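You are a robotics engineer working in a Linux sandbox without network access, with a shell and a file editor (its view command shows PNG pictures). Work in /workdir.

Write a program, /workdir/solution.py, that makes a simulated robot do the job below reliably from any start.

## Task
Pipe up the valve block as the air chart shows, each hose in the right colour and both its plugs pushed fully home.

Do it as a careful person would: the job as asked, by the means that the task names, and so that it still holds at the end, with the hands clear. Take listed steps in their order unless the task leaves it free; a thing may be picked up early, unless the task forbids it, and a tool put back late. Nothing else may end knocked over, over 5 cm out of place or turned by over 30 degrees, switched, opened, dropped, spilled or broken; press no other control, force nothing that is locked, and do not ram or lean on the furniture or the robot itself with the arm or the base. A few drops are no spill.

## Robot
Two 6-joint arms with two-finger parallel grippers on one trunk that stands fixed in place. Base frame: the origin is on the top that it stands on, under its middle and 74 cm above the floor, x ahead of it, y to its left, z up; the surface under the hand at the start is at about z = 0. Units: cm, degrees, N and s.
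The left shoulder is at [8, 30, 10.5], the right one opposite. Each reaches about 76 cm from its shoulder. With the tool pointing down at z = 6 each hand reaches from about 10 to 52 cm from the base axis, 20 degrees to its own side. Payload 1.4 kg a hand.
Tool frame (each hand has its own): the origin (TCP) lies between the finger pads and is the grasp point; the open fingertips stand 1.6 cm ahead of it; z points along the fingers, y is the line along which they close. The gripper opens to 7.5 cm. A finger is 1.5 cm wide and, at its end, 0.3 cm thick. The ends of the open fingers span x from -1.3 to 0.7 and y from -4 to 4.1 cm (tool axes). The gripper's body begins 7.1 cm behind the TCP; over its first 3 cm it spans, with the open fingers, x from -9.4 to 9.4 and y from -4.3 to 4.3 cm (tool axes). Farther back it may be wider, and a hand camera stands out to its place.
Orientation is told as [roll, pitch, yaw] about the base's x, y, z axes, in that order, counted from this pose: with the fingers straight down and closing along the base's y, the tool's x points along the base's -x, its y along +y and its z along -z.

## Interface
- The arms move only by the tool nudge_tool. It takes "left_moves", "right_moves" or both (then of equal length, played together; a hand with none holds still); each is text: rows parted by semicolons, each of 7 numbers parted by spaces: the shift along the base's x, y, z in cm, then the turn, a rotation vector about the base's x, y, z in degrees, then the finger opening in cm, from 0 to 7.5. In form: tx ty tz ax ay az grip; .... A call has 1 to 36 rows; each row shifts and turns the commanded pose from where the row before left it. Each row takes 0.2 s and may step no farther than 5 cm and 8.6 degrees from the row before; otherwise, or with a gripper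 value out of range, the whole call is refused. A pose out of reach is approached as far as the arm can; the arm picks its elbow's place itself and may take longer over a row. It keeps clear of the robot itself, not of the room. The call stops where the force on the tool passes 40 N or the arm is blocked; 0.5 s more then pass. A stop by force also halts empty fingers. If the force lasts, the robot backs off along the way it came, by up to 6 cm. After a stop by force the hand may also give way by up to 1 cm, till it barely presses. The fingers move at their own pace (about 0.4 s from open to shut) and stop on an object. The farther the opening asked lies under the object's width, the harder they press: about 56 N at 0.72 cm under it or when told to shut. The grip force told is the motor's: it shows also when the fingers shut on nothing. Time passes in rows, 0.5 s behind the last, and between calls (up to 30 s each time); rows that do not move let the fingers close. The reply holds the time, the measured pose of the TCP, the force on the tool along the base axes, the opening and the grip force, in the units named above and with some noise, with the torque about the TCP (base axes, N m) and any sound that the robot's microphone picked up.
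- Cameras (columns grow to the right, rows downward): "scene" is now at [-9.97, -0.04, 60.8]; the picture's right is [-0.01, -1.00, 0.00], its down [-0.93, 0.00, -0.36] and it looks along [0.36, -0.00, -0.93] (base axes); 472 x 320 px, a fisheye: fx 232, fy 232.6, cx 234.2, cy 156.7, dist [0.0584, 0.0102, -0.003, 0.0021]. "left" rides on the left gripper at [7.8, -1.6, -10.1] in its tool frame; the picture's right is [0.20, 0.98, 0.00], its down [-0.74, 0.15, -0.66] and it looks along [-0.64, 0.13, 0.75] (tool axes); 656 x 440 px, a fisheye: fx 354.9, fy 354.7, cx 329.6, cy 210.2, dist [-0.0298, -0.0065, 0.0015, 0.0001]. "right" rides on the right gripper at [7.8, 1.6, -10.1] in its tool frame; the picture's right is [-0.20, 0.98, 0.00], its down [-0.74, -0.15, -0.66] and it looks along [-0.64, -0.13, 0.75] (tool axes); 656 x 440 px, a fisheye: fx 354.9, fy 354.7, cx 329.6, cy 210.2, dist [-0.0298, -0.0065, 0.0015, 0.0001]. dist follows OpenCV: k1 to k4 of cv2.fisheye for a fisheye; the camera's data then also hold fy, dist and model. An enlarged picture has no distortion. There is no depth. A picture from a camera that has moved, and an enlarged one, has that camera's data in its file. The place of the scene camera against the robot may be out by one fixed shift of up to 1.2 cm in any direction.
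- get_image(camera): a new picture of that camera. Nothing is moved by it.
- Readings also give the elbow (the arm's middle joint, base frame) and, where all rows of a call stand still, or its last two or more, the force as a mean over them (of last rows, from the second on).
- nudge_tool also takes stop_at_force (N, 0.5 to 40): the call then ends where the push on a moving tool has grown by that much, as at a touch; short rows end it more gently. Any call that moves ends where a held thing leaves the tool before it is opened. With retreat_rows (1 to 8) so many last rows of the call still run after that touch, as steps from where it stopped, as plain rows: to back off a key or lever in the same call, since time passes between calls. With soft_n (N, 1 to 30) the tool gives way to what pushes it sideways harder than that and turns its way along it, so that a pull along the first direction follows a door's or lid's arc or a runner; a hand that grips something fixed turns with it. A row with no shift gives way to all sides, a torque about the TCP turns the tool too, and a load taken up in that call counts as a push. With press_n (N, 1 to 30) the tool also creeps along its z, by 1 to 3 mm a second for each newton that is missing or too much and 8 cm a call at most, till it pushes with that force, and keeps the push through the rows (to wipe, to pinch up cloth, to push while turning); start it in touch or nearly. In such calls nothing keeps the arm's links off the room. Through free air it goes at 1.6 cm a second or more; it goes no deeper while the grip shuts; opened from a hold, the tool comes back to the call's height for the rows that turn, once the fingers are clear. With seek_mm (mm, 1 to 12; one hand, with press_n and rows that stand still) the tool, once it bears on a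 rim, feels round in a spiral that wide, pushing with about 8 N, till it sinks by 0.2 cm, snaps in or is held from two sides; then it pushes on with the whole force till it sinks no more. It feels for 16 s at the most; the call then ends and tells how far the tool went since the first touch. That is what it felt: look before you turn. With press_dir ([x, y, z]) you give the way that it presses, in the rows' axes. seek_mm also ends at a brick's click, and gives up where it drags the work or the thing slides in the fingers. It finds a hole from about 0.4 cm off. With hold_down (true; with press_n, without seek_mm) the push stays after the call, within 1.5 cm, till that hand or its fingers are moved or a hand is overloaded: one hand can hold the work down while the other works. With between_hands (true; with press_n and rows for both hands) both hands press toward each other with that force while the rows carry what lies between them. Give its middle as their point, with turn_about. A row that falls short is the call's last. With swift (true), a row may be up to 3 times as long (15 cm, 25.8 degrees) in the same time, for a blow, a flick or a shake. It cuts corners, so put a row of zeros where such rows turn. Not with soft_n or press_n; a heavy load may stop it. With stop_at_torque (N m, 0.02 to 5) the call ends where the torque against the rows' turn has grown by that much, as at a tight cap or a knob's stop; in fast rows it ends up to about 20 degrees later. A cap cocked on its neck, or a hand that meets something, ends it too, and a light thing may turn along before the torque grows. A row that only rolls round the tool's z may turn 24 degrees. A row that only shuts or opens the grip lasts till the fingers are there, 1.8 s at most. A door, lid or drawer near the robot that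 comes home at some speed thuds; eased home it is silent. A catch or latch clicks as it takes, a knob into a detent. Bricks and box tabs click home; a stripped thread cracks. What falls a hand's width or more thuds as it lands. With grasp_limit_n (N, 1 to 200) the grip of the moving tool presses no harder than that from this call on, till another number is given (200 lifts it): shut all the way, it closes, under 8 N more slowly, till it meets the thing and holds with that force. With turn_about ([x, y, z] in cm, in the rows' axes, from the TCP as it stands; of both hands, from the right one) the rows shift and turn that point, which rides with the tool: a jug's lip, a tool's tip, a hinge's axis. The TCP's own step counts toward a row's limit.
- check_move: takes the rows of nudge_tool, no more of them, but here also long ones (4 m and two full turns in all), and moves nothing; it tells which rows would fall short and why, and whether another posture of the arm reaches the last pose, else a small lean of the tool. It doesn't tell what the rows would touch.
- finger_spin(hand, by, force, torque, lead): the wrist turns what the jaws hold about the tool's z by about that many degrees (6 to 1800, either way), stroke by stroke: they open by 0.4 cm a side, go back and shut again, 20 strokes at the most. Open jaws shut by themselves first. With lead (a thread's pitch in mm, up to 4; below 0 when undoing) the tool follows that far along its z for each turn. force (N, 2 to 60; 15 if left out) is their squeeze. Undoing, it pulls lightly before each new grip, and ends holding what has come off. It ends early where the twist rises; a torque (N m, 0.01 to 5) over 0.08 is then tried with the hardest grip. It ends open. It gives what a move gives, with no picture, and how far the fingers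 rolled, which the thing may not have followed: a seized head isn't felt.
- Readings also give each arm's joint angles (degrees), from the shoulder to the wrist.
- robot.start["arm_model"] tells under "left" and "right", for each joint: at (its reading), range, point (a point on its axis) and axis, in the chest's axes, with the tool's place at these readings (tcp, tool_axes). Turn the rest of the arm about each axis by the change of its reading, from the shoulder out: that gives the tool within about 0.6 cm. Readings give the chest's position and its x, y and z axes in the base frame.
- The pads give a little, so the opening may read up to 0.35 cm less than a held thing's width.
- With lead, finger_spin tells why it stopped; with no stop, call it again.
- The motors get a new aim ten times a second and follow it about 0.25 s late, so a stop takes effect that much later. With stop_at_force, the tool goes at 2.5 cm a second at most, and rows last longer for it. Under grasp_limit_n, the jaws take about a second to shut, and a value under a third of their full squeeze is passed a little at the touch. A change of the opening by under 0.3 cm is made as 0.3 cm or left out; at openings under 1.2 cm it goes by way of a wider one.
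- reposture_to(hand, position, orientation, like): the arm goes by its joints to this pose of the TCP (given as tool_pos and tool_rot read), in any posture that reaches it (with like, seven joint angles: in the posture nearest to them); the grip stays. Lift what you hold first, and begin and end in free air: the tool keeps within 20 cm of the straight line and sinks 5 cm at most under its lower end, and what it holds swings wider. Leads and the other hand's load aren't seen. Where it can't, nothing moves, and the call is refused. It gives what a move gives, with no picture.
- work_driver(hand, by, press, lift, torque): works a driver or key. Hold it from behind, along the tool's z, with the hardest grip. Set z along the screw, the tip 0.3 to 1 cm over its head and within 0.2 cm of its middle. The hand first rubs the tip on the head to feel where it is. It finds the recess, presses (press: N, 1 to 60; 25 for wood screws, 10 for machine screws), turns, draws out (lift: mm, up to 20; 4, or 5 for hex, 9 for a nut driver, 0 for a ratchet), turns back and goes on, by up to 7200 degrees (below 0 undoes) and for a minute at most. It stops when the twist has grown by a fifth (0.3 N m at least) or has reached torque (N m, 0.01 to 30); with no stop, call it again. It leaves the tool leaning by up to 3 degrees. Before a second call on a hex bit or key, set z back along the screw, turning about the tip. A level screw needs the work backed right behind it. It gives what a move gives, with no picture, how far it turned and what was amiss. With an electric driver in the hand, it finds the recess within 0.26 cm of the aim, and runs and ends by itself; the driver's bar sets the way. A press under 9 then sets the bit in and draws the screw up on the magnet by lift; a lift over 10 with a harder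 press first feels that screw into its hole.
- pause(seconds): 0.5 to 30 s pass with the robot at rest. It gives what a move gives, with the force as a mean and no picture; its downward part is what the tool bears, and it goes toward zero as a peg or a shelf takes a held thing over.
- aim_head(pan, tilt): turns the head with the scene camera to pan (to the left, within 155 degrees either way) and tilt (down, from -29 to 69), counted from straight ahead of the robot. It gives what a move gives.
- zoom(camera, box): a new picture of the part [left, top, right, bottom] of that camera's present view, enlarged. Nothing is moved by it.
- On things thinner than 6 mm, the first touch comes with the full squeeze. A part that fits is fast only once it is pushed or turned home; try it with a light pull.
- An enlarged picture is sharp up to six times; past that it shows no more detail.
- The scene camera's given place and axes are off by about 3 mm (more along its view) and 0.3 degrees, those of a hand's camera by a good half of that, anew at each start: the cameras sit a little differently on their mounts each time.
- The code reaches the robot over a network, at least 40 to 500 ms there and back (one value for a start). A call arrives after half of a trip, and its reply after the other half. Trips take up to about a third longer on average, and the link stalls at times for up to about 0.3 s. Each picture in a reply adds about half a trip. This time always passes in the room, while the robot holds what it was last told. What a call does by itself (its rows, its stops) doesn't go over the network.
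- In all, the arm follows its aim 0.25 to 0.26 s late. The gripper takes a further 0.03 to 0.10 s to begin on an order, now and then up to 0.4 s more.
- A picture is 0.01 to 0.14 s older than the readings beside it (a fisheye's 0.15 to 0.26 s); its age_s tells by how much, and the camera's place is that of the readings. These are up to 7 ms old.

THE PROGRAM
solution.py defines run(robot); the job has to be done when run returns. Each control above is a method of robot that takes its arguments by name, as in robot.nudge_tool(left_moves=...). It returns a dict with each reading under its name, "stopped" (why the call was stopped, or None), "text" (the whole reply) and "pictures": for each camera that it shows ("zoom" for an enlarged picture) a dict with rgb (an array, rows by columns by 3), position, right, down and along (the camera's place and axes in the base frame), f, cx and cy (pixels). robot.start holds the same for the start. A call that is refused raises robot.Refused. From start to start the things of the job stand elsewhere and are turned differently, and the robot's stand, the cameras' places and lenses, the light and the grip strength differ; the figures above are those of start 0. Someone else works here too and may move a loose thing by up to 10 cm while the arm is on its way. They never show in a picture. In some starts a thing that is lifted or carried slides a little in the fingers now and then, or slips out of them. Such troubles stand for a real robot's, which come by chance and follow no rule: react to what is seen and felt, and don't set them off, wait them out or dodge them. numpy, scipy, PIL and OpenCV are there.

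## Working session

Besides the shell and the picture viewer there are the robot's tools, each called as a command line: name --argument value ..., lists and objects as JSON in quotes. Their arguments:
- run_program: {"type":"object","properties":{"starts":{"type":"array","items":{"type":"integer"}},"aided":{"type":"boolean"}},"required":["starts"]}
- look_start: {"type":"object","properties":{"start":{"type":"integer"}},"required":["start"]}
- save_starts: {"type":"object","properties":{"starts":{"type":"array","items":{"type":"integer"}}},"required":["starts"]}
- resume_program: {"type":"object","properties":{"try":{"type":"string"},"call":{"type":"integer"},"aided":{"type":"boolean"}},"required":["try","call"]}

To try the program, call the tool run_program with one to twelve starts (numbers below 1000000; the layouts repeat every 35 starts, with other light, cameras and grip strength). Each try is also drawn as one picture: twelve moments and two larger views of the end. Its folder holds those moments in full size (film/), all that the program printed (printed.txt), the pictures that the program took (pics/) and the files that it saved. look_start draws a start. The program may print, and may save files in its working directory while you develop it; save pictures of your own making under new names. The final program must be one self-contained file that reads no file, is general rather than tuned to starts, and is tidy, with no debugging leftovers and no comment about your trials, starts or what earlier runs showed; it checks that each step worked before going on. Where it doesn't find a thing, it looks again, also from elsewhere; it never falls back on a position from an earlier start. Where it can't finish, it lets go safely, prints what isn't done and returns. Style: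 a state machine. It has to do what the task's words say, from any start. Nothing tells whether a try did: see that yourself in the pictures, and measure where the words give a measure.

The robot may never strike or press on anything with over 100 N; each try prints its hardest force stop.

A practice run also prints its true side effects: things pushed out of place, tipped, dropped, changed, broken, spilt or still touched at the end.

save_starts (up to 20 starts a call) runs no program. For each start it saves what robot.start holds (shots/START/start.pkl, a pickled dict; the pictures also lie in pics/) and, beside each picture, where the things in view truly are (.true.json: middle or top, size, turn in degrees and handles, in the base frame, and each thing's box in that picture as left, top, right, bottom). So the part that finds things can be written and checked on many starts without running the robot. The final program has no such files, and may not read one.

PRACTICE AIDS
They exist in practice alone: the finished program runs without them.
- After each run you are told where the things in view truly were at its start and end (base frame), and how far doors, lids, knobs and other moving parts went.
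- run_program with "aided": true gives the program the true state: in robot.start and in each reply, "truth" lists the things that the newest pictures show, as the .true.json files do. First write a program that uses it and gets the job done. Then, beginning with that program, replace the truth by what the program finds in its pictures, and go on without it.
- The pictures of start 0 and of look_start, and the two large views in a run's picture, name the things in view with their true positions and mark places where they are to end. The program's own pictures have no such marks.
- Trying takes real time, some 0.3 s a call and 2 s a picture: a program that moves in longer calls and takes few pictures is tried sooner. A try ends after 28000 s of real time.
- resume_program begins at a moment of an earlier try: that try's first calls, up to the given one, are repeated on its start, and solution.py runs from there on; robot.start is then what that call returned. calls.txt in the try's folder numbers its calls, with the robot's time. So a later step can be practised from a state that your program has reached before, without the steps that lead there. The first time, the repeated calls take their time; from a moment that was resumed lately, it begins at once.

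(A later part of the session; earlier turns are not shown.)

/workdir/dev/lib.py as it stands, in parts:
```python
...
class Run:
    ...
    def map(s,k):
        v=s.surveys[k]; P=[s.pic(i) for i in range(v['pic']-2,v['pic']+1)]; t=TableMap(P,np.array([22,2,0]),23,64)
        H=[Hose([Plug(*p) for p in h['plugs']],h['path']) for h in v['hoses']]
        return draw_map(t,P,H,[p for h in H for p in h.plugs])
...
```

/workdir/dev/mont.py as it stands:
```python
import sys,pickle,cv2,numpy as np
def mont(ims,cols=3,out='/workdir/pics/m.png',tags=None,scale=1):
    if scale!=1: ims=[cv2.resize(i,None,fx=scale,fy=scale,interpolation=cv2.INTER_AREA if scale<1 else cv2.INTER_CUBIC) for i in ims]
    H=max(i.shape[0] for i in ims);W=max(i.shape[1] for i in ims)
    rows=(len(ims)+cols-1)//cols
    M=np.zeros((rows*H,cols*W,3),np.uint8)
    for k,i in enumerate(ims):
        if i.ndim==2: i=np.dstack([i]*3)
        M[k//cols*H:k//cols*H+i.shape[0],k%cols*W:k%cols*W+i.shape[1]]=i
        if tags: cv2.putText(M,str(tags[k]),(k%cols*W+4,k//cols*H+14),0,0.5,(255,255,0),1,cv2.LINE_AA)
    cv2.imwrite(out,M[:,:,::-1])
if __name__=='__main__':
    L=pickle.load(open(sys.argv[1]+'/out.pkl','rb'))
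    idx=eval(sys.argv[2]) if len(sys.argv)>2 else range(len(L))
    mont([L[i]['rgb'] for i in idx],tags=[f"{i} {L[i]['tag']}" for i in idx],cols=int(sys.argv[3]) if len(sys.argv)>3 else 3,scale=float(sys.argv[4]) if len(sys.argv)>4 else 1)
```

View /workdir/runs/014_start6/film.png

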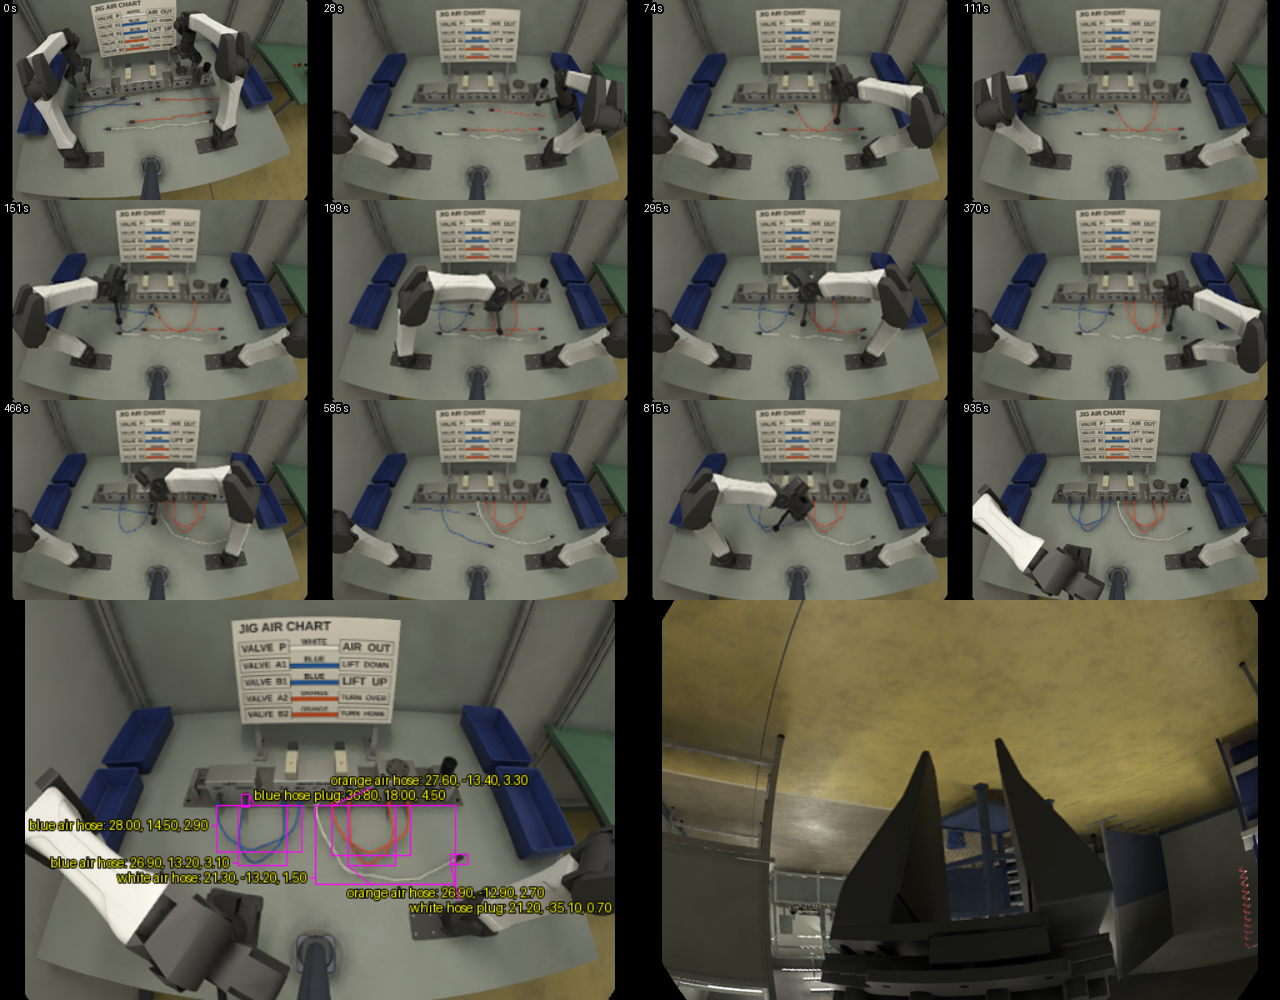

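```bash
cd /workdir/dev; python sumlog.py '014_start7' '014_start11' | cut -c1-200
```

```text
== 014_start11
14 MOVE fit 0.09 left blue [29.13  8.65  0.7 ] -97.50 port 3 (0, 0) 
     align n6 [-0.45  0.01  0.06]  0:3 3:3 6:6 9:6 11.5:13 <1.07 0.05 0.02> 14:18 16:16* 17:23 0:3 <1.58>
63 MOVE fit -1.25 left blue [26.34 33.13  0.7 ] 75.00 port 0 (0, 0) 
     align n6 [-0.11  0.01  0.14]  0:1 3:3 6:6 9:6 11.5:8 <1.13 0.09 -0.04> 14:16 16:17* 17:25 0:1 <1.8> <1.8> 6:-10 <1.73> 9:-10 <1.48> 0:1 <1.1>
117 MOVE fit 0.76 right orange [31.4  -0.05  0.7 ] 90.00 port 5 (0, 0) 
     align n8 [-0.26  0.01  0.07]  0:4 3:3 6:6 9:9 11.5:12 <-0.16 0.19 -0.08> 0:1 <-0.17>
     align n8 [-0.26  0.01  0.07]  0:1 3:2 6:5 9:5 11.5:11 <1.02 -0.01 0.> 14:16 16:17 18:18 20:18* 21:23 0:1 <1.56> <1.56> 6:-2 <1.56> 9:-6 <1.56> 11:-9 <1.49> 12:-11 <1.41> 0:-1 <1.39>
208 MOVE fit -1.27 right orange [ 29.27 -32.68   0.7 ] -60.00 port 8 (0, 0) 
     align n6 [-0.27  0.05  0.14]  0:1 3:3 6:8 9:8 11.5:18 <1.15 0.13 0.04> 14:18* 15:23 0:-0 <1.57>
254 MOVE fit 0.86 right orange [22.21  5.11  0.7 ] 67.50 port 6 (0, 0) 
     align n6 [-0.29  0.02  0.12]  0:1 3:4 6:5 9:7 11.5:14 <1.07 0.03 0.04> 14:17 16:17* 17:22 0:1 <1.58>
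301 MOVE fit 1.01 right white [ 20.4  -36.55   0.7 ] -90.00 port 9 (0, 0) 
     align n5 [-0.46 -0.03  0.1 ]  0:3 3:3 6:6 9:6 11.5:14 <1.14 0.04 0.05> 14:20 16:21* 17:25 0:-0 <1.63> <1.63> 6:-7 <1.63> 9:-9 <1.42> 0:-1 <1.29>
352 MOVE push 0.00 right white [ 36.94 -33.62   4.5 ] 0.24 port 9 (0.0, 0.0) 
  3:5 6:10 9:12 11.5:19 <1.68 -0.07 -0.04> 14:24 16:27 18:25 20:30! <1.72>
382 MOVE fit -1.50 right white [16.93  5.15  0.7 ] 97.50 port 4 (0, 0) 
     align n6 [-0.24 -0.05  0.14]  0:2 3:3 6:4 9:9 11.5:12 <-0. 0.16 -0.12> 0:-0 <-0.01>
     align n7 [-0.09 -0.02  0.16]  0:1 3:3 6:9 9:11 11.5:14 <0.48 -0.02 0.2> 14:17 16:18 18:18 20:23 0:-0 <0.38> 2:-0 0:-1
     align n6 [-0.17 -0.02 -0.1 ]  0:1 3:3 6:9 9:11 11.5:15 <0.33 0.24 -0.01> 14:18 16:19 18:22 20:22 0:1 <0.32> 2:-1 0:0
     align n5 [-0.37 -0.05  0.31]  0:1 3:4 6:9 9:11 11.5:15 <0.32 -0.1 0.32> 14:15 16:19 18:21 20:23 0:-1 <0.34> 2:1 0:-2
     align n4 [-0.54  0.12  0.17]  0:1 3:3 6:8 9:11 11.5:15 <0.41 0.22 0.09> 14:15 16:19 18:21 20:22 0:-0 <0.36> 2:-1 0:-1
     align n10 [-0.27 -0.14  0.02]  0:1 3:3 6:10 9:12 11.5:14 <0.59 0.06 0.32> 14:15 16:17 18:22 20:22 0:1 <0.63> 2:-1 0:-1
     align n5 [-0.38  0.05 -0.16]  0:2 3:4 6:8 9:10 11.5:16 <1.15 -0.01 -0.06> 14:19 16:20 18:21 20:24 0:4 <1.2>
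    [590 783s p246] SNAG the plug does not go home
611 MOVE fit 1.50 right white [16.73  5.15  0.7 ] 97.50 port 4 (0, 0) 
     align n5 [-0.29 -0.04  0.11]  0:4 3:2 6:4 9:8 11.5:11 <-0.19 0.11 -0.21> 0:0 <-0.2>
     align n5 [-0.34 -0.02  0.18]  0:1 3:4 6:9 9:11 11.5:15 <0.3 0.11 0.15> 14:17 16:19 18:23 20:24 0:2 <0.35> 2:-1 0:-1
     align n5 [-0.39  0.   -0.1 ]  0:1 3:4 6:7 9:11 11.5:15 <1.17 0.03 0.03> 14:17 16:17* 17:20 0:2 <1.64>
704 MOVE shift 1.66 left orange [ 13.46 -32.93   0.7 ] -105.00 port None (0.0, 0.0) 
    [711 974s p290] SNAG the hand did not arrive
    [712 975s p290] SNAG the hand did not arrive
    [713 976s p290] SNAG the hand did not arrive
    [717 983s p290] SNAG the hand did not arrive
728 MOVE shift 0.61 left blue [35.35 25.67  0.7 ] 7.50 port None (0.0, 0.0) 
    [735 1025s p297] SNAG stopped in row 3 (left hand): the force on the tool changed by as much as was asked; the commanded pose now lies on the row's line, as far
748 MOVE fit 1.66 left blue [34.75 27.87  0.7 ] 7.50 port 0 (0, -14) 
     align n7 [-0.21 -0.05  0.15]  0:1 3:0 6:4 9:6 11.5:15 <1.04 0.02 0.12> 14:20 16:24 18:21 20:23 0:2 <1.34> 2:-9 4:-8 6:-10 8:-2 10:-1 0:-1
     align n9 [-0.19  0.05  0.18]  0:2 3:3 6:5 9:5 11.5:15 <1.03 0.01 0.05> 14:12* 15:23 0:-0 <1.49> <1.5> 6:-5 <1.49> 9:-11 <1.49> 11:-10 <1.16> 0:2 <0.61>
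843 MOVE shift 1.85 left orange [ 15.93 -33.15   0.7 ] -97.50 port None (0.0, 0.0) 
860 MOVE fit 4.49 right orange [ 20.07 -33.75   0.7 ] -82.50 port 7 (-15, -14) 
    [864 1222s p351] SNAG the plug is not where it was
    [868 1231s p351] SNAG the hand did not arrive
877 MOVE shift 1.54 right orange [ 20.07 -33.75   0.7 ] -82.50 port None (0.0, 0.0) 
894 MOVE fit 1.68 right orange [ 20.4  -36.55   0.7 ] -90.00 port 7 (0, 0) 
     align n6 [-0.24  0.04  0.16]  0:1 3:2 6:8 9:10 11.5:17 <1.17 0.05 -0.01> 14:22 16:21* 17:23 0:2 <1.59>
941 MOVE shift 3.06 left blue [38.33 25.66  0.7 ] -15.00 port None (0.0, 0.0) 
958 MOVE fit -1.25 left blue [29.68 30.07  0.7 ] 30.00 port 0 (0, 0) 
     align n4 [-0.52 -0.02  0.02]  0:1 3:2 6:4 9:7 11.5:9 <1.08 0.08 0.> 14:15* 15:24 0:-2 <1.7> <1.7> 6:-4 <1.7> 9:-10 <1.68> 11:-10 <1.34> 0:4 <1.02>
1009 MOVE shift 2.51 left blue [38.75 26.2   0.7 ] 0.00 port None (0.0, 0.0) 
    [1016 1497s p415] SNAG stopped in row 10 (left hand): the force on the tool changed by as much as was asked; the commanded pose now lies on the row's line, as f
1029 MOVE shift 3.16 right blue [38.15 25.53  0.7 ] -7.50 port None (0.0, 0.0) 
1046 MOVE fit -0.44 left blue [20.99 26.19  0.7 ] 45.00 port 0 (0, 0) 
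    [1052 1583s p431] SNAG the plug is not where it was
1062 MOVE fit 2.56 left blue [20.99 26.19  0.7 ] 45.00 port 0 (0, 0) 
    [1068 1619s p440] SNAG the plug is not where it was
1078 MOVE fit 5.56 left blue [20.99 26.19  0.7 ] 45.00 port 0 (0, 0) 
    [1084 1654s p449] SNAG the plug is not where it was
1094 MOVE shift -0.22 right blue [20.99 26.19  0.7 ] 45.00 port None (0.0, 0.0) 
1111 MOVE fit -1.25 left blue [24.79 27.79  0.7 ] 45.00 port 0 (0, 0) 
     align n5 [-0.49  0.04  0.05]  0:1 3:3 6:6 9:7 11.5:16 <1.12 0.01 0.01> 14:11* 15:20 0:1 <1.57> <1.57> 6:-3 <1.56> 9:-9 <1.55> 11:-10 <1.27> 0:-3 <1.25>
1164 MOVE push 0.00 left blue [36.68 24.87  4.5 ] 0.24 port 0 (0.0, 0.0) 
  3:9 6:10 9:10 11.5:17 <1.64 -0.03 -0.02> 14:19 16:23 18:28 20:30 0:0 <1.66>
1196 MOVE fit 0.97 left blue [11.46 -2.13  0.7 ] -105.00 port 2 (0, 0) 
    [1202 1856s p502] SNAG the plug is not where it was
1212 MOVE fit 3.97 left blue [11.46 -2.13  0.7 ] -105.00 port 2 (0, 0) 
    [1218 1887s p511] SNAG the plug is not where it was
1228 MOVE shift 1.81 left blue [11.46 -2.13  0.7 ] -105.00 port None (0.0, 0.0) 
1245 MOVE fit 0.86 left blue [16.8  -4.75  0.7 ] -90.00 port 2 (0, 0) 
     align n6 [-0.4   0.08  0.1 ]  0:1 3:2 6:6 9:8 11.5:17 <1.18 0.05 0.> 14:13* 15:20 0:5 <1.62>
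1293 MOVE shift 2.22 right blue [14.39 34.31  0.7 ] 112.50 port None (0.0, 0.0) 
1310 MOVE fit -1.32 left blue [23.27 36.75  0.7 ] 82.50 port 1 (0, 0) 
     align n7 [-0.3  -0.06  0.13]  0:3 3:3 6:7 9:8 11.5:16 <1.06 0.02 0.02> 14:14* 15:23 0:4 <1.54>
== 014_start7
14 MOVE fit 0.38 right orange [22.73 11.35  0.7 ] 97.50 port 5 (0, 0) 
     align n10 [-0.27  0.24  0.15]  0:2 3:4 6:7 9:10 11.5:12 <-0.11 0.25 0.15> 0:-1 <-0.02>
     align n5 [-0.46 -0.05  0.14]  0:2 3:2 6:6 9:5 11.5:13 <0.89 0.04 0.06> 14:16 16:18 18:18* 19:22 0:3 <1.42> <1.42> 6:-2 <1.42> 9:-6 <1.41> 11:-8 <1.41> 12:-10 <1.35> 13:-10 <1.27> 0:0 <1.26>
104 MOVE fit -0.27 right orange [ 27.34 -27.53   0.7 ] -75.00 port 8 (15, 0) 
     align n4 [-0.46  0.07  0.16]  0:1 3:-0 6:5 9:7 11.5:6 <0.76 0.06 0.09> 14:15 16:19 18:18* 19:25 0:-1 <1.46>
148 MOVE fit 0.55 left blue [30.13 11.05  0.7 ] -97.50 port 3 (0, 0) 
     align n5 [-0.44 -0.03  0.05]  0:6 3:6 6:6 9:8 11.5:17 <0.99 -0.01 0.05> 14:18* 15:23 0:2 <1.44>
192 MOVE fit -1.25 left blue [27.61 38.91  0.7 ] 67.50 port 0 (0, 0) 
     align n5 [-0.36  0.03  0.09]  0:5 3:4 6:4 9:9 11.5:17 <0.9 0.01 0.08> 14:18* 15:25 0:1 <1.34> <1.35> 6:-6 <1.35> 9:-10 <1.33> 11:-10 <1.05> 0:-5 <0.99>
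245 MOVE push 0.00 left blue [36.86 30.65  4.5 ] -0.11 port 0 (0.0, 0.0) 
  3:10 6:10 9:19 11.5:21 <1.67 0.01 -0.02> 14:20 16:26 18:31 20:36! <1.68>
275 MOVE fit 0.74 right white [21.87 29.75  0.7 ] 82.50 port 4 (0, 0) 
    [286 521s p128] SNAG the fingers do not hold a plug's body
296 MOVE fit 0.87 left blue [18.8  46.75  0.7 ] 90.00 port 1 (0, 0) 
     align n6 [-0.23  0.05  0.09]  0:4 3:2 6:8 9:10 11.5:18 <0.94 -0.01 0.06> 14:12* 15:24 0:4 <1.36>
341 MOVE fit 3.43 left white [22.07 29.95  0.7 ] 82.50 port 4 (-15, 0) 
     align n6 [-0.26 -0.06  0.09]  0:4 3:7 6:6 9:5 11.5:14 <0.92 -0.02 0.06> 14:18 16:17* 17:22 0:3 <1.41>
388 MOVE fit 4.58 left blue [16.73 -1.35  0.7 ] -97.50 port 2 (0, 0) 
     align n5 [-0.43  0.03  0.1 ]  0:3 3:4 6:4 9:10 11.5:15 <-0.08 0.09 -0.18> 0:1 <-0.08>
     align n5 [-0.24  0.01  0.12]  0:2 3:3 6:5 9:8 11.5:13 <0.9 0.02 0.05> 14:19 16:20 18:21 20:21 0:0 <1.03> 2:-5 4:-2 6:-1 0:-1
     align n4 [-0.47 -0.02 -0.08]  0:3 3:3 6:8 9:8 11.5:17 <0.82 0. 0.07> 14:22 16:20 18:23 20:27 0:3 <0.94> 2:-3 4:-8 6:-8 8:-7 10:-1 0:-1
     align n5 [-0.35  0.07  0.33]  0:2 3:1 6:2 9:4 11.5:9 <0.43 0.02 0.07> 14:10 16:19 18:21 20:19 0:-2 <0.87> 2:-5 4:-3 6:-2 0:-1
     align n5 [-0.33  0.12  0.06]  0:2 3:3 6:5 9:9 11.5:13 <0.81 0.01 0.07> 14:21 16:21 18:23 20:27 0:2 <0.89> 2:-3 4:-8 6:-7 8:-1 0:-1
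     align n5 [-0.37 -0.17  0.17]  0:2 3:2 6:7 9:10 11.5:9 <0.84 0.01 0.06> 14:19 16:20 18:20 20:26 0:1 <0.95> 2:-5 4:-8 6:-9 8:-2 0:-1
     align n4 [-0.52 -0.05 -0.23]  0:4 3:3 6:4 9:9 11.5:13 <-0.12 -0.06 -0.37> 0:-0 <-0.12>
    [586 1058s p239] SNAG the plug does not go home
600 MOVE fit 1.58 left blue [16.53 -1.95  0.7 ] -97.50 port 2 (0, 0) 
     align n5 [-0.46 -0.03  0.17]  0:4 3:4 6:6 9:8 11.5:16 <0.96 -0.01 0.05> 14:19 16:17* 17:24 0:-0 <1.43>
645 MOVE shift 2.81 left white [ 5.56 -0.74  0.6 ] -110.11 port None (0.0, 0.0) 
662 MOVE fit 1.02 right white [ 24.74 -22.73   0.7 ] -75.00 port 9 (15, 0) 
     align n8 [-0.22 -0.03  0.12]  0:2 3:-0 6:6 9:8 11.5:19 <0.96 0.09 0.09> 14:18* 15:22 0:-1 <1.35> <1.35> 6:-5 <1.35> 9:-10 <1.34> 11:-8 <0.6> 0:2 <0.38>
720 MOVE shift 2.79 right white [ 38.95 -29.27   0.7 ] -7.50 port None (0.0, 0.0) 
737 MOVE push 0.00 right orange [ 36.98 -17.35   4.5 ] -0.11 port 8 (0.0, 0.0) 
  3:6 6:11 9:12 11.5:17 <1.59 0.02 -0.02> 14:22 16:28 18:22 20:27 0:3 <1.59>
770 MOVE fit -0.38 right white [ 23.34 -30.33   0.7 ] -75.00 port 9 (0, 0) 
     align n5 [-0.33  0.06  0.18]  0:2 3:2 6:4 9:6 11.5:13 <0.97 0.07 0.08> 14:13* 15:22 0:-1 <1.47> <1.47> 6:-4 <1.46> 9:-9 <1.46> 11:-10 <1.11> 0:2 <0.66>
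823 MOVE shift 3.23 right white [ 39.15 -29.27   0.7 ] -7.50 port None (0.0, 0.0) 
840 MOVE fit -1.17 right white [ 24.01 -30.51   0.7 ] -67.50 port 9 (0, 0) 
     align n6 [-0.15 -0.01  0.19]  0:2 3:2 6:5 9:8 11.5:10 <0.93 0.04 0.06> 14:18 16:17* 17:26 0:-2 <1.56> <1.56> 6:-8 <1.55> 9:-11 <1.47> 11:-5 <0.56> 0:-1 <0.25>
896 MOVE shift 2.89 right white [ 36.04 -27.93   0.7 ] -37.50 port None (0.0, 0.0) 
913 MOVE fit -1.17 right white [ 27.13 -29.44   0.7 ] -52.50 port 9 (0, 0) 
     align n5 [-0.26 -0.07  0.09]  0:3 3:2 6:4 9:7 11.5:18 <1.02 0.06 0.07> 14:19* 15:25 0:-1 <1.45> <1.45> 6:-4 <1.44> 9:-9 <1.36> 11:-5 <0.65> 0:4 <0.14>
966 MOVE shift 2.68 left white [ 36.04 -27.93   0.7 ] -37.50 port None (0.0, 0.0) 
    [973 1889s p406] SNAG the hand did not arrive
    [974 1890s p406] SNAG the hand did not arrive
    [975 1891s p406] SNAG the hand did not arrive
    [979 1900s p406] SNAG the hand did not arrive
    [981 1903s p406] SNAG the hand did not arrive
```

```bash
cd /workdir/dev; python sumlog.py '014_start4' '014_start5' '014_start8' '014_start9' '014_start10' | cut -c1-200 | grep -v "^     align n[4-8] .* 16:[0-9]*\* 17:[0-9]* 0:[-0-9]* <1.[3-6][0-9]*>$" | grep -v "^     align n[4-8] .* 14:[0-9]*\* 15:[0-9]* 0:[-0-9]* <1.[3-6][0-9]*>$"
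```

```text
== 014_start10
14 MOVE fit 0.36 right orange [27.87  6.55  0.7 ] 82.50 port 5 (0, 0) 
     align n9 [-0.17  0.05  0.12]  0:2 3:1 6:4 9:7 11.5:7 <0.84 0. 0.05> 14:14 16:17 18:20 20:18* 21:24 0:2 <1.45> <1.45> 6:-2 <1.45> 9:-7 <1.45> 11:-10 <1.33> 0:-1 <1.31>
78 MOVE fit -1.27 left orange [ 21.47 -20.75   0.7 ] -82.50 port 8 (0, 0) 
     align n5 [-0.24 -0.01  0.12]  0:2 3:3 6:4 9:5 11.5:11 <0.85 -0.01 0.05> 14:16 16:15 18:16 20:16* 21:22 0:3 <1.4>
125 MOVE fit 0.59 left blue [23.87 18.25  0.7 ] -82.50 port 3 (0, 0) 
     align n4 [-0.54  0.06  0.15]  0:2 3:3 6:5 9:6 11.5:14 <0.93 -0.01 0.05> 14:18 16:19 18:19* 19:25 0:-0 <1.45>
169 MOVE fit -1.25 left blue [17.53 43.15  0.7 ] 97.50 port 0 (0, 0) 
     align n6 [-0.42  0.03  0.05]  0:4 3:1 6:5 9:13 11.5:16 <1.03 -0. 0.05> 14:21* 15:27 0:1 <1.42> <1.42> 6:-6 <1.42> 9:-9 <1.39> 11:-10 <1.18> 0:-4 <1.12>
225 MOVE push 0.00 left blue [36.73 36.24  4.5 ] -0.11 port 0 (0.0, 0.0) 
  3:9 6:9 9:12 11.5:21 <1.63 0.03 -0.01> 14:25 16:26 18:29 20:31 0:7 <1.62>
256 MOVE fit 1.10 right orange [32.07  3.55  0.7 ] 82.50 port 6 (0, -14) 
     align n8 [-0.24 -0.04  0.05]  0:1 3:2 6:7 9:7 11.5:13 <1.04 0.01 0.02> 14:17 16:18 18:18* 19:22 0:2 <1.56>
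308 MOVE fit -1.32 left orange [ 27.14 -26.13   0.7 ] -75.00 port 7 (0, 0) 
     align n6 [-0.27 -0.04  0.18]  0:2 3:3 6:7 9:8 11.5:13 <0.89 -0.01 0.05> 14:15 16:20 18:17* 19:23 0:4 <1.42>
358 MOVE fit 2.01 left blue [33.   21.25  0.7 ] -90.00 port 2 (15, 14) 
    [375 629s p164] SNAG the plug sits badly in the fingers
389 MOVE fit 0.50 left blue [25.86 58.93  0.7 ] 105.00 port 1 (0, 0) 
430 MOVE fit 4.58 left blue [29.39  4.41  0.7 ] -45.00 port 2 (0, 0) 
    [443 767s p193] SNAG the fingers do not hold a plug's body
453 MOVE shift -0.19 left blue [29.39  4.41  0.7 ] -45.00 port None (0.0, 0.0) 
470 MOVE fit -0.08 left blue [22.61  4.29  0.7 ] -67.50 port 2 (0, 0) 
    [485 865s p212] SNAG the plug sits badly in the fingers
499 MOVE fit 1.91 left blue [22.01  4.09  0.7 ] -67.50 port 2 (0, 0) 
     align n8 [-0.18  0.03  0.06]  0:6 3:-1 6:3 9:5 11.5:7 <0.25 -0.03 -0.02> 14:9 16:19 18:15* 19:22 0:-3 <1.4>
551 MOVE shift 3.03 left white [ 18.4  -14.35   0.7 ] -90.00 port None (0.0, 0.0) 
568 MOVE fit 0.70 right white [17.4  21.15  0.7 ] 90.00 port 4 (0, 0) 
     align n6 [-0.36  0.06  0.12]  0:1 3:4 6:8 9:10 11.5:13 <0.22 -0.28 -0.13> 0:-0 <0.22>
     align n8 [-0.26 -0.04  0.1 ]  0:1 3:3 6:6 9:9 11.5:13 <0.02 -0.01 0.24> 0:0 <0.06>
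     align n6 [-0.21  0.03 -0.03]  0:2 3:4 6:5 9:5 11.5:12 <0.98 0. 0.05> 14:14 16:18 18:18* 19:19 0:4 <1.53>
668 MOVE fit -0.50 right white [ 25.61 -26.71   0.7 ] -67.50 port 9 (0, 0) 
     align n10 [-0.29  0.06  0.08]  0:3 3:4 6:7 9:9 11.5:15 <-0.06 -0.03 -0.25> 0:2 <-0.06>
     align n4 [-0.51  0.04  0.09]  0:2 3:3 6:5 9:6 11.5:12 <1.05 0.04 0.03> 14:13* 15:19 0:1 <1.58> <1.58> 6:-6 <1.58> 9:-10 <1.32> 0:-3 <1.23>
748 MOVE push 0.00 right white [ 36.58 -22.26   4.5 ] -0.11 port 9 (0.0, 0.0) 
  3:6 6:9 9:12 11.5:23 <1.64 -0. -0.02> 14:22 16:26 18:27 20:32 0:1 <1.64>
== 014_start4
14 MOVE fit 0.35 left blue [28.07  7.05  0.7 ] -82.50 port 3 (0, 0) 
     align n4 [-0.52 -0.06  0.16]  0:2 3:3 6:3 9:9 11.5:8 <0.78 0.03 0.05> 14:15 16:18 18:18* 19:23 0:3 <1.45>
58 MOVE fit -0.25 left blue [21.47 31.55  0.7 ] 82.50 port 0 (-15, 0) 
     align n6 [-0.3   0.07  0.14]  0:3 3:2 6:6 9:9 11.5:17 <0.94 -0.01 0.07> 14:18* 15:24 0:3 <1.39> <1.39> 6:-5 <1.38> 9:-9 <1.21> 0:-1 <1.17>
113 MOVE fit 0.58 right orange [16.46  2.93  0.7 ] 105.00 port 5 (0, 0) 
     align n7 [-0.26 -0.03  0.07]  0:2 3:3 6:7 9:8 11.5:12 <0.79 0.05 0.08> 14:17 16:20 18:20* 19:25 0:2 <1.34> <1.34> 6:-1 <1.34> 9:-6 <1.34> 11:-10 <1.33> 12:-9 <1.23> 13:-10 <1.01> 0:-2 <0.97>
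176 MOVE push 0.00 left orange [36.84 -4.66  4.5 ] -0.02 port 5 (0.0, 0.0) 
  3:4 6:6 9:10 11.5:12 <1.41 0.02 0.> 14:14 16:19 18:20 20:22 0:2 <1.6>
209 MOVE fit -1.27 right orange [ 24.67 -34.35   0.7 ] -82.50 port 8 (0, 0) 
     align n7 [-0.29  0.04  0.05]  0:8 3:3 6:13 9:17 11.5:18 <-0.16 0. -0.07> 0:-1 <0.11>
278 MOVE fit 0.43 right white [16.12 26.08  0.7 ] 120.00 port 4 (0, 0) 
     align n7 [-0.23 -0.01  0.16]  0:2 3:3 6:5 9:8 11.5:10 <0.93 -0.02 0.06> 14:17 16:19 18:18* 19:23 0:3 <1.54>
330 MOVE fit 1.20 right orange [ 31.6  -42.55   0.7 ] -90.00 port 7 (15, 0) 
375 MOVE fit 1.81 left blue [32.8   8.05  0.7 ] -90.00 port 2 (0, 14) 
     align n5 [-0.34 -0.03  0.11]  0:1 3:4 6:6 9:6 11.5:12 <0.94 0.02 0.05> 14:16 16:18 18:14* 19:21 0:2 <1.45>
421 MOVE fit -1.32 left blue [30.81 36.91  0.7 ] 67.50 port 1 (0, 0) 
465 MOVE fit 4.58 right orange [29.73  5.64  0.7 ] 52.50 port 6 (0, 0) 
    [478 809s p208] SNAG the fingers do not hold a plug's body
488 MOVE shift -0.46 left orange [30.39  5.39  0.7 ] 45.00 port None (0.0, 0.0) 
505 MOVE fit -1.42 right orange [22.81  5.91  0.7 ] 67.50 port 6 (0, 0) 
552 MOVE fit -0.16 right white [ 23.26 -37.93   0.7 ] -105.00 port 9 (15, 0) 
     align n4 [-0.54  0.03  0.08]  0:2 3:-1 6:5 9:6 11.5:13 <1.12 0.01 0.06> 14:13* 15:21 0:2 <1.64> <1.64> 6:-4 <1.64> 9:-10 <1.49> 0:-2 <1.49>
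== 014_start5
14 MOVE fit 0.21 right orange [19.87 -0.96  0.7 ] 127.50 port 5 (0, 0) 
     align n5 [-0.4  -0.03  0.08]  0:2 3:5 6:7 9:12 11.5:16 <-0.15 -0.25 -0.15> 0:0 <-0.15>
     align n5 [-0.52  0.01  0.11]  0:2 3:3 6:6 9:6 11.5:13 <0.91 0.05 0.05> 14:18 16:17* 17:22 0:3 <1.44> <1.44> 6:-2 <1.43> 9:-8 <1.43> 11:-9 <1.18> 0:-2 <1.17>
91 MOVE fit -1.27 right orange [ 29.81 -34.31   0.7 ] -67.50 port 8 (0, 0) 
135 MOVE fit 0.30 right white [29.67 17.75  0.7 ] 82.50 port 4 (0, 0) 
180 MOVE fit -1.17 right white [ 22.81 -37.51   0.7 ] -67.50 port 9 (0, 0) 
     align n5 [-0.46  0.01  0.06]  0:3 3:3 6:10 9:11 11.5:17 <0.51 0.02 0.03> 14:18 16:19* 17:27 0:5 <1.52> <1.52> 6:-4 <1.52> 9:-10 <1.49> 11:-9 <1.26> 0:-0 <1.15>
233 MOVE push 0.00 right white [ 37.34 -34.15   4.5 ] -0.19 port 9 (0.0, 0.0) 
  3:7 6:10 9:9 11.5:16 <1.62 -0.02 -0.> 14:25 16:27 18:26 20:34 0:2 <1.63>
264 MOVE fit 0.65 left blue [11.07 -4.24  0.7 ] -127.50 port 3 (0, 0) 
    [270 462s p122] SNAG the plug is not where it was
280 MOVE fit 0.81 left blue [25.94 30.73  0.7 ] 75.00 port 1 (0, 0) 
324 MOVE fit 1.58 left blue [10.92 -6.08  0.7 ] -120.00 port 2 (0, 0) 
371 MOVE fit 0.91 right orange [14.73  5.55  0.7 ] 97.50 port 6 (0, 0) 
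418 MOVE fit 2.04 left blue [34.4  44.35  0.7 ] 90.00 port 0 (-15, 0) 
     align n4 [-0.5   0.02  0.08]  0:2 3:3 6:8 9:8 11.5:16 <0.91 0. 0.05> 14:11* 15:20 0:-1 <1.38> <1.38> 6:-4 <1.38> 9:-11 <1.35> 11:-11 <1.02> 0:-0 <0.98>
471 MOVE push 0.00 left blue [37.56 24.35  4.5 ] -0.19 port 0 (0.0, 0.0) 
  3:8 6:10 9:15 11.5:22 <1.67 -0.03 -0.02> 14:25 16:28 18:30 20:29 0:3 <1.71>
503 MOVE fit 5.10 left blue [30.99 -0.59  0.7 ] -45.00 port 3 (0, 0) 
552 MOVE shift 2.34 left orange [ 14.86 -34.33   0.7 ] -105.00 port None (0.0, 0.0) 
569 MOVE fit -1.32 right orange [ 23.27 -35.35   0.7 ] -82.50 port 7 (0, 0) 
== 014_start8
14 MOVE fit 0.29 right orange [24.33 17.35  0.7 ] 97.50 port 5 (0, 0) 
     align n5 [-0.33 -0.05  0.14]  0:1 3:5 6:6 9:7 11.5:13 <0.85 0.08 0.06> 14:17 16:19 18:16* 19:21 0:3 <1.37> <1.37> 6:-3 <1.37> 9:-7 <1.37> 11:-10 <1.36> 12:-10 <1.34> 13:-8 <1.13> 0:1 <1.12>
73 MOVE fit -1.27 left orange [ 26.67 -16.68   0.7 ] -60.00 port 8 (0, 0) 
     align n6 [-0.26  0.01  0.08]  0:2 3:3 6:5 9:7 11.5:12 <0.84 -0.01 0.07> 14:17 16:19 18:17* 19:21 0:2 <1.37>
121 MOVE fit 0.75 left white [20.47 44.15  0.7 ] 82.50 port 4 (0, 0) 
     align n4 [-0.51 -0.03  0.1 ]  0:1 3:-0 6:1 9:5 11.5:12 <0.43 0.09 -0.15> 14:15 16:18 18:16 20:19 0:-0 <0.38> 2:-2 0:-1
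190 MOVE shift 2.81 left white [ 13.53 -11.55   0.7 ] -97.50 port None (0.0, 0.0) 
207 MOVE fit 1.26 left blue [27.26 46.93  0.7 ] 105.00 port 1 (-15, 0) 
252 MOVE fit -0.38 left blue [32.99  6.81  0.7 ] -45.00 port 2 (0, 14) 
== 014_start9
14 MOVE fit 0.59 left blue [16.86 12.07  0.7 ] -105.00 port 3 (0, 0) 
67 MOVE fit 1.28 left orange [ 26.93 -29.75   0.7 ] -97.50 port 7 (0, 14) 
     align n5 [-0.21  0.02  0.11]  0:2 3:3 6:5 9:8 11.5:11 <0.83 0. 0.05> 14:16 16:17 18:19 20:17* 21:21 0:2 <1.37>
116 MOVE fit 1.99 left white [23.26 34.53  0.7 ] 105.00 port 4 (-15, 0) 
     align n5 [-0.53  0.03  0.07]  0:3 3:4 6:6 9:10 11.5:15 <-0.11 0.2 -0.21> 0:0 <-0.12>
     align n10 [-0.18 -0.1   0.12]  0:1 3:-0 6:3 9:7 11.5:7 <0.37 0.01 0.07> 14:8 16:15 18:17* 19:21 0:0 <1.48>
193 MOVE shift 0.67 left orange [30.93  9.84  0.7 ] 52.50 port None (0.0, 0.0) 
    [196 345s p87] SNAG the hose is not where it was
206 MOVE shift 0.99 right blue [10.19 25.36  0.6 ] 108.04 port None (0.0, 0.0) 
    [212 386s p94] SNAG the fingers have missed the hose
222 MOVE shift 1.43 left orange [30.93  9.84  0.7 ] 52.50 port None (0.0, 0.0) 
239 MOVE fit -1.42 right orange [24.54 16.33  0.7 ] 75.00 port 6 (0, 0) 
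     align n5 [-0.33 -0.03  0.06]  0:2 3:3 6:7 9:9 11.5:13 <1.04 0.02 0.03> 14:16 16:19 18:26 20:28 0:4 <1.35> 2:-1 4:-7 6:-9 8:-10 10:-1 0:-1
     align n10 [-0.25  0.03  0.03]  0:2 3:3 6:5 9:7 11.5:9 <0.83 0.04 0.06> 14:15 16:18 18:18 20:24 0:1 <1.31> 2:-2 4:-4 6:-8 8:-9 10:-3 0:-1
     align n8 [-0.24  0.   -0.03]  0:4 3:3 6:8 9:10 11.5:12 <-0.11 0.02 -0.31> 0:2 <-0.11>
     align n5 [-0.3  -0.01  0.28]  0:3 3:1 6:4 9:6 11.5:10 <0.33 0.06 0.09> 14:11 16:18 18:20 20:24 0:2 <1.24> 2:-3 4:-6 6:-8 8:-9 10:-1 0:-1
     align n6 [-0.32  0.17  0.02]  0:2 3:2 6:6 9:7 11.5:13 <0.96 0.05 0.05> 14:18 16:17 18:19 20:25 0:1 <1.28> 2:-1 4:-6 6:-9 8:-10 10:-2 0:-1
     align n7 [-0.12 -0.18  0.06]  0:3 3:2 6:6 9:7 11.5:8 <0.81 0.05 0.06> 14:17 16:21 18:24 20:25 0:1 <1.28> 2:-2 4:-6 6:-8 8:-9 10:-11 12:-2 0:-2
     align n9 [-0.28 -0.   -0.28]  0:4 3:4 6:7 9:10 11.5:8 <0.78 0.04 0.06> 14:17 16:20 18:26 20:25 0:2 <1.25>
    [484 806s p190] SNAG the plug does not go home
504 MOVE fit 1.58 right orange [24.87 15.95  0.7 ] 82.50 port 6 (0, 0) 
     align n5 [-0.4  -0.05  0.09]  0:3 3:3 6:5 9:6 11.5:9 <0.72 0.05 0.07> 14:16 16:19 18:19* 19:24 0:2 <1.39>
550 MOVE fit -1.25 left blue [ 11.61 -16.19   0.7 ] -135.00 port 0 (0, 0) 
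     align n6 [-0.28  0.08  0.06]  0:8 3:1 6:7 9:13 11.5:19 <0.97 0.03 0.02> 14:23 16:24 18:25 20:30 0:-1 <1.2> 2:-9 4:-10 6:-5 8:-1 0:-1
     align n6 [-0.13  0.03  0.22]  0:2 3:4 6:4 9:8 11.5:11 <0.83 0.03 0.09> 14:15* 15:23 0:2 <1.41> <1.41> 6:-8 <1.4> 9:-9 <1.28> 0:-5 <1.27>
635 MOVE fit 2.82 left blue [32.8  41.35  0.7 ] 90.00 port 1 (-15, -14) 
```

```bash
cd /workdir/runs; grep -E "hose|TRUE|MOVE|SNAG|jig" 014_start8/log.txt | cut -c1-260 | tail -34; echo;  grep -E "hose|TRUE|MOVE|SNAG|jig" 014_start9/log.txt | cut -c1-260 | tail -24; cat ../dev/lib.py ../dev/v.py
```

```text
[121 200s p56]   hose blue [(27.3, 46.9, 105, 0.96), (33.8, 9.7, -75, 0.0)] UNSURE
[121 200s p56]   hose orange [5, 8] sure
[121 200s p56]   hose orange [(12.3, -14.1, -98, 0.99), (14.6, 24.2, 90, 0.96)] sure
[121 200s p56]   hose white [(20.5, 44.1, 82, 0.95), (14.1, -4.9, -98, 0.84)] sure
[121 200s p56]   TRUE b(27.8,47.0,0.7) b(13.8,46.5,0.6) b(34.1,9.4,0.7) b(18.1,8.6,0.7) o(15.1,24.3,0.7) o(36.6,11.0,4.5) o(36.8,-8.0,4.5) o(12.8,-13.8,0.7) w(20.7,44.1,0.7) w(14.2,-4.6,0.7)
[121 200s p56] MOVE fit 0.75 left white [20.47 44.15  0.7 ] 82.50 port 4 (0, 0) grip [20.24 42.38  1.57] [82.5 38.   0. ] goal [29.56 14.7   5.37]
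[190 320s p83]   hose blue [(13.9, 44.1, 82, 0.99), (13.5, 9.1, -98, 0.41)] sure
[190 320s p83]   hose blue [(13.7, 5.9, -98, 0.93), (12.1, 39.6, -128, 0.49)] sure
[190 320s p83]   hose orange [5, 8] sure
[190 320s p83]   hose orange [(12.2, -14.4, -90, 0.97), (10.7, 23.9, 98, 0.77)] sure
[190 320s p83]   hose white [4, (13.5, -11.5, -98, 0.9)] sure
[190 320s p83]   TRUE b(27.8,47.0,0.7) b(14.2,44.2,0.6) b(34.1,9.4,0.7) b(14.1,6.1,0.7) o(11.3,24.1,0.6) o(36.6,11.0,4.5) o(36.8,-8.0,4.5) o(12.5,-14.0,0.6) w(36.8,15.0,4.5) w(13.9,-11.2,0.7)
[190 320s p83] MOVE shift 2.81 left white [ 13.53 -11.55   0.7 ] -97.50 port None (0.0, 0.0) grip [13.88 -5.25  1.13] [-87.  25.   0.] goal [ 22.37 -15.27   2.03]
[192 340s p83] STATE take_hose
[207 372s p90]   hose blue [(27.3, 46.9, 105, 0.96), (33.8, 9.7, -75, 0.0)] UNSURE
[207 372s p90]   hose blue [(20.5, 2.7, -75, 0.87), (13.3, 40.1, 98, 0.83)] sure
[207 372s p90]   hose orange [5, 8] sure
[207 372s p90]   hose orange [(12.0, -14.4, -90, 1.0), (10.7, 23.9, 98, 0.93)] sure
[207 372s p90]   hose white [4, (22.5, -22.3, -75, 0.98)] sure
[207 372s p90]   TRUE b(27.8,47.0,0.7) b(13.9,40.4,0.6) b(34.1,9.4,0.7) b(20.9,2.9,0.7) o(11.3,24.1,0.6) o(36.6,11.0,4.5) o(36.8,-8.0,4.5) o(12.5,-14.0,0.6) w(36.8,15.0,4.5) w(22.9,-21.9,0.6)
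[207 372s p90] MOVE fit 1.26 left blue [27.26 46.93  0.7 ] 105.00 port 1 (-15, 0) grip [27.54 45.19  1.57] [90. 38.  0.] goal [29.56 32.7   5.37]
[252 449s p110]   hose blue [1, (33.0, 6.8, -45, 0.72)] sure
[252 449s p110]   hose blue [(20.5, 2.7, -75, 0.87), (13.5, 40.3, 98, 0.83)] sure
[252 449s p110]   hose orange [5, 8] sure
[252 449s p110]   hose orange [(12.0, -14.4, -90, 1.0), (10.7, 23.9, 98, 0.93)] sure
[252 449s p110]   hose white [4, (22.5, -22.3, -75, 0.98)] sure
[252 449s p110]   TRUE b(13.9,40.4,0.6) b(36.8,33.0,4.5) b(33.1,7.3,0.6) b(20.9,2.9,0.7) o(11.3,24.1,0.6) o(36.6,11.0,4.5) o(36.8,-8.0,4.5) o(12.5,-14.0,0.6) w(36.8,15.0,4.5) w(22.9,-21.9,0.6)
[252 449s p110] MOVE fit -0.38 left blue [32.99  6.81  0.7 ] -45.00 port 2 (0, 14) grip [31.58  7.92  1.54] [-45.  38.  14.] goal [29.56 22.7   5.37]
[300 532s p131]   hose blue [1, 2] sure
[300 532s p131]   hose blue [(21.7, 2.9, -75, 0.99), (13.5, 40.3, 98, 0.83)] sure
[300 532s p131]   hose orange [5, (27.9, 17.4, 145, 0.0)] UNSURE
[300 532s p131]   hose orange [8, (28.7, 15.7, -173, 0.34)] sure
[300 532s p131]   hose white [4, (21.7, -21.1, -83, 0.91)] sure
[300 532s p131]   TRUE b(13.9,40.4,0.6) b(36.8,33.0,4.5) b(36.8,22.9,4.5) b(22.0,3.3,0.7) o(11.3,24.1,0.6) o(36.6,11.1,4.5) o(36.8,-7.9,4.5) o(12.5,-14.0,0.6) w(36.8,15.0,4.5) w(22.1,-20.7,0.6)

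[504 850s p196]   hose orange [(34.2, -40.4, -90, 0.97), (29.7, -2.3, 98, 0.92)] sure
[504 850s p196]   hose white [4, (22.5, 4.0, -172, 0.0)] UNSURE
[504 850s p196]   TRUE b(32.6,41.2,0.6) b(36.8,9.0,4.5) b(35.4,3.3,0.6) b(11.1,-15.5,0.7) o(24.7,15.9,0.7) o(29.5,-2.0,0.6) o(36.8,-13.0,4.5) o(34.1,-39.8,0.6) w(36.8,5.0,4.5) w(36.3,-13.0,0.6)
[504 850s p196] MOVE fit 1.58 right orange [24.87 15.95  0.7 ] 82.50 port 6 (0, 0) grip [24.64 14.18  1.57] [82.5 38.   0. ] goal [30.15 -3.23  5.37]
[550 938s p215]   hose blue [3, (11.6, -16.2, -135, 0.99)] sure
[550 938s p215]   hose blue [(32.8, 41.4, 90, 0.96), (35.3, 3.7, -98, 0.35)] sure
[550 938s p215]   hose orange [6, 7] sure
[550 938s p215]   hose orange [(34.2, -40.4, -90, 0.97), (29.7, -2.3, 98, 0.64)] sure
[550 938s p215]   hose white [4, (36.0, -13.1, -96, 0.0)] UNSURE
[550 938s p215]   TRUE b(32.6,41.2,0.6) b(36.8,9.0,4.5) b(35.4,3.3,0.6) b(11.3,-15.9,0.7) o(29.5,-2.0,0.6) o(36.8,-3.0,4.5) o(36.8,-13.0,4.5) o(34.1,-39.8,0.6) w(36.8,5.0,4.5) w(36.3,-12.7,0.7)
[550 938s p215] MOVE fit -1.25 left blue [ 11.61 -16.19   0.7 ] -135.00 port 0 (0, 0) grip [ 12.87 -14.93   1.57] [-135.   38.    0.] goal [30.12 29.77  5.37]
[635 1088s p249]   hose blue [0, 3] UNSURE
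[635 1088s p249]   hose blue [(32.8, 41.4, 90, 0.95), (37.3, 7.5, -60, 0.35)] UNSURE
[635 1088s p249]   hose orange [6, (30.0, 8.1, 109, 0.0)] UNSURE
[635 1088s p249]   hose orange [7, (36.5, -4.4, -53, 0.39)] sure
[635 1088s p249]   hose white [4, (36.1, -12.3, -98, 0.55)] sure
[635 1088s p249]   TRUE b(32.6,41.2,0.6) b(36.7,29.9,4.5) b(36.8,9.0,4.5) b(36.3,3.3,0.7) o(29.5,-2.0,0.6) o(36.8,-2.9,4.5) o(36.8,-13.0,4.5) o(34.1,-39.8,0.6) w(36.8,5.0,4.5) w(36.4,-12.1,0.7)
[635 1088s p249] MOVE fit 2.82 left blue [32.8  41.35  0.7 ] 90.00 port 1 (-15, -14) grip [32.42 39.65  1.54] [ 75.  38. -14.] goal [30.13 22.77  5.37]
[681 1168s p269]   hose blue [1, 3] sure
[681 1168s p269]   hose blue [0, (30.3, 7.5, -36, 0.0)] UNSURE
[681 1168s p269]   hose orange [6, (30.2, 8.2, 105, 0.0)] UNSURE
[681 1168s p269]   hose orange [7, (36.5, -4.4, -53, 0.4)] sure
[681 1168s p269]   hose white [4, (37.2, -12.8, -84, 0.0)] UNSURE
[681 1168s p269]   TRUE b(36.7,29.9,4.5) b(36.9,23.0,4.5) b(36.8,9.0,4.5) b(35.3,4.1,0.7) o(29.5,-2.0,0.6) o(36.8,-2.9,4.5) o(36.8,-13.0,4.5) o(34.1,-39.8,0.6) w(36.8,5.0,4.5) w(36.4,-12.3,0.7)
import glob,pickle,sys,time
sys.path.insert(0,'/workdir/dev')
from mont import mont
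def note(*a): pass
for _f in sorted(glob.glob('/workdir/dev/src/p*.py')): exec(compile(open(_f).read(),_f,'exec'))
np.set_printoptions(precision=2,suppress=True,linewidth=170)
def load(r): return pickle.load(open(glob.glob('/workdir/runs/'+r)[0]+'/out.pkl','rb'))
def u8(i,g=1.): return (255*np.clip(i/255,0,1)**g).astype(np.uint8)
def draw_plug(pic,plug,outline,half=170,g=0.6):
    im=u8(pic.rgb,g).copy(); pts,_=PlugFinder(pic,plug.colour,outline).edges(plug.middle[None],plug.axis[None])
    for q in pic.pixels(pts[0]): cv2.circle(im,tuple((q*8).astype(int)),9,(0,255,0),-1,cv2.LINE_AA,3)
    c=pic.pixels(plug.at(2.7)); 
    return cv2.getRectSubPix(im,(2*half,2*half),(float(c[0]),float(c[1])))
def tool_of(p):
    h=p['cam']; rd=p['read']
    return Pose(np.array(rd[h+'_tool_pos']),Rotation.from_euler('xyz',rd[h+'_tool_rot'],degrees=True).as_matrix()@TOOL_DOWN)
def true_plugs(truth):
    out=[]
    for k,t in enumerate(truth):
        if 'plug' in t['name']: out.append((t['name'].split()[0],np.array(t['centre'])))
    return out
def draw_map(table,pics,hoses=(),plugs=()):
    im=u8(mosaic(pics,table.points),0.8).copy()
    px=lambda p:tuple((((table.flat(np.asarray(p))-table.points[0,0])[1::-1]/MAP_STEP)*8).astype(int))
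    for k,h in enumerate(hoses):
        for q in h.path: cv2.circle(im,px(q),12,[(0,255,0),(255,0,255),(0,255,255),(255,255,0),(255,0,0)][k%5],-1,cv2.LINE_AA,3)
    for p in plugs:
        cv2.line(im,px(p.at(0)),px(p.at(4.5)),(255,0,0),1,cv2.LINE_AA,3); cv2.circle(im,px(p.at(0)),20,(255,0,0),-1,cv2.LINE_AA,3)
    return np.ascontiguousarray(im[::-1,::-1])
class Run:
    def __init__(s,r):
        s.dir=glob.glob('/workdir/runs/'+r)[0]; d=pickle.load(open(s.dir+'/rec.pkl','rb')); s.pics=d['pics']; s.surveys=d['surveys']
        s.files=sorted([f for f in glob.glob(s.dir+'/pics/*.png') if not f.split('/')[-1].startswith('000')],key=lambda f:int(f.split('/')[-1].split('_')[0]))
    def raw(s,i):
        p=dict(s.pics[i]); p['rgb']=cv2.imread(s.files[i])[...,::-1]; return p
    def pic(s,i):
        p=s.raw(i); g=None
        if p['kind']=='zoom':
            j=next((j for j in range(i,-1,-1) if s.pics[j]['kind']==p['cam']),None)
            if j is not None: g=Picture(s.raw(j)).gains
        P=Picture(p,g)
        if p['cam']=='scene' and s.surveys: P.pose=P.pose.shifted(s.surveys[0]['shift'])
        return P
    def show(s,idx,cols=3,scale=1,g=0.7,out='/workdir/pics/m.png'):
        mont([u8(s.pic(i).rgb,g) for i in idx],cols,out,['%d %s'%(i,s.pics[i]['tag']) for i in idx],scale)
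    def map(s,k):
        v=s.surveys[k]; P=[s.pic(i) for i in range(v['pic']-2,v['pic']+1)]; t=TableMap(P,np.array([22,2,0]),23,64)
        H=[Hose([Plug(*p) for p in h['plugs']],h['path']) for h in v['hoses']]
        return draw_map(t,P,H,[p for h in H for p in h.plugs])
def marks_of(r):
    P=[r.pic(i) for i in range(1,8)]; jig=Pose(*r.surveys[0]['jig'])
    return jig,face_landmarks(P[3:6],jig),chart_landmarks(P[6],jig)
def tool_pose(r,i):
    side=r.pics[i]['cam']; return tool_of(r.pics[i])
from lib import *
r=Run(sys.argv[1]); r.show(eval(sys.argv[2]),int(sys.argv[3]) if len(sys.argv)>3 else 3,float(sys.argv[4]) if len(sys.argv)>4 else 0.75)
```

```bash
cd /workdir/dev; cat > m1.py <<'E'
from lib import *
r=Run(sys.argv[1]); ks=eval(sys.argv[2])
print([v['pic'] for v in r.surveys])
ims=[r.map(k) for k in ks]
cv2.imwrite('/workdir/pics/m.png',np.vstack(ims)[...,::-1])
E
python m1.py 014_start9 "[0,3,-2]"
```

```text
[10, 33, 53, 86, 93, 100, 107, 196, 215, 249, 269]
```

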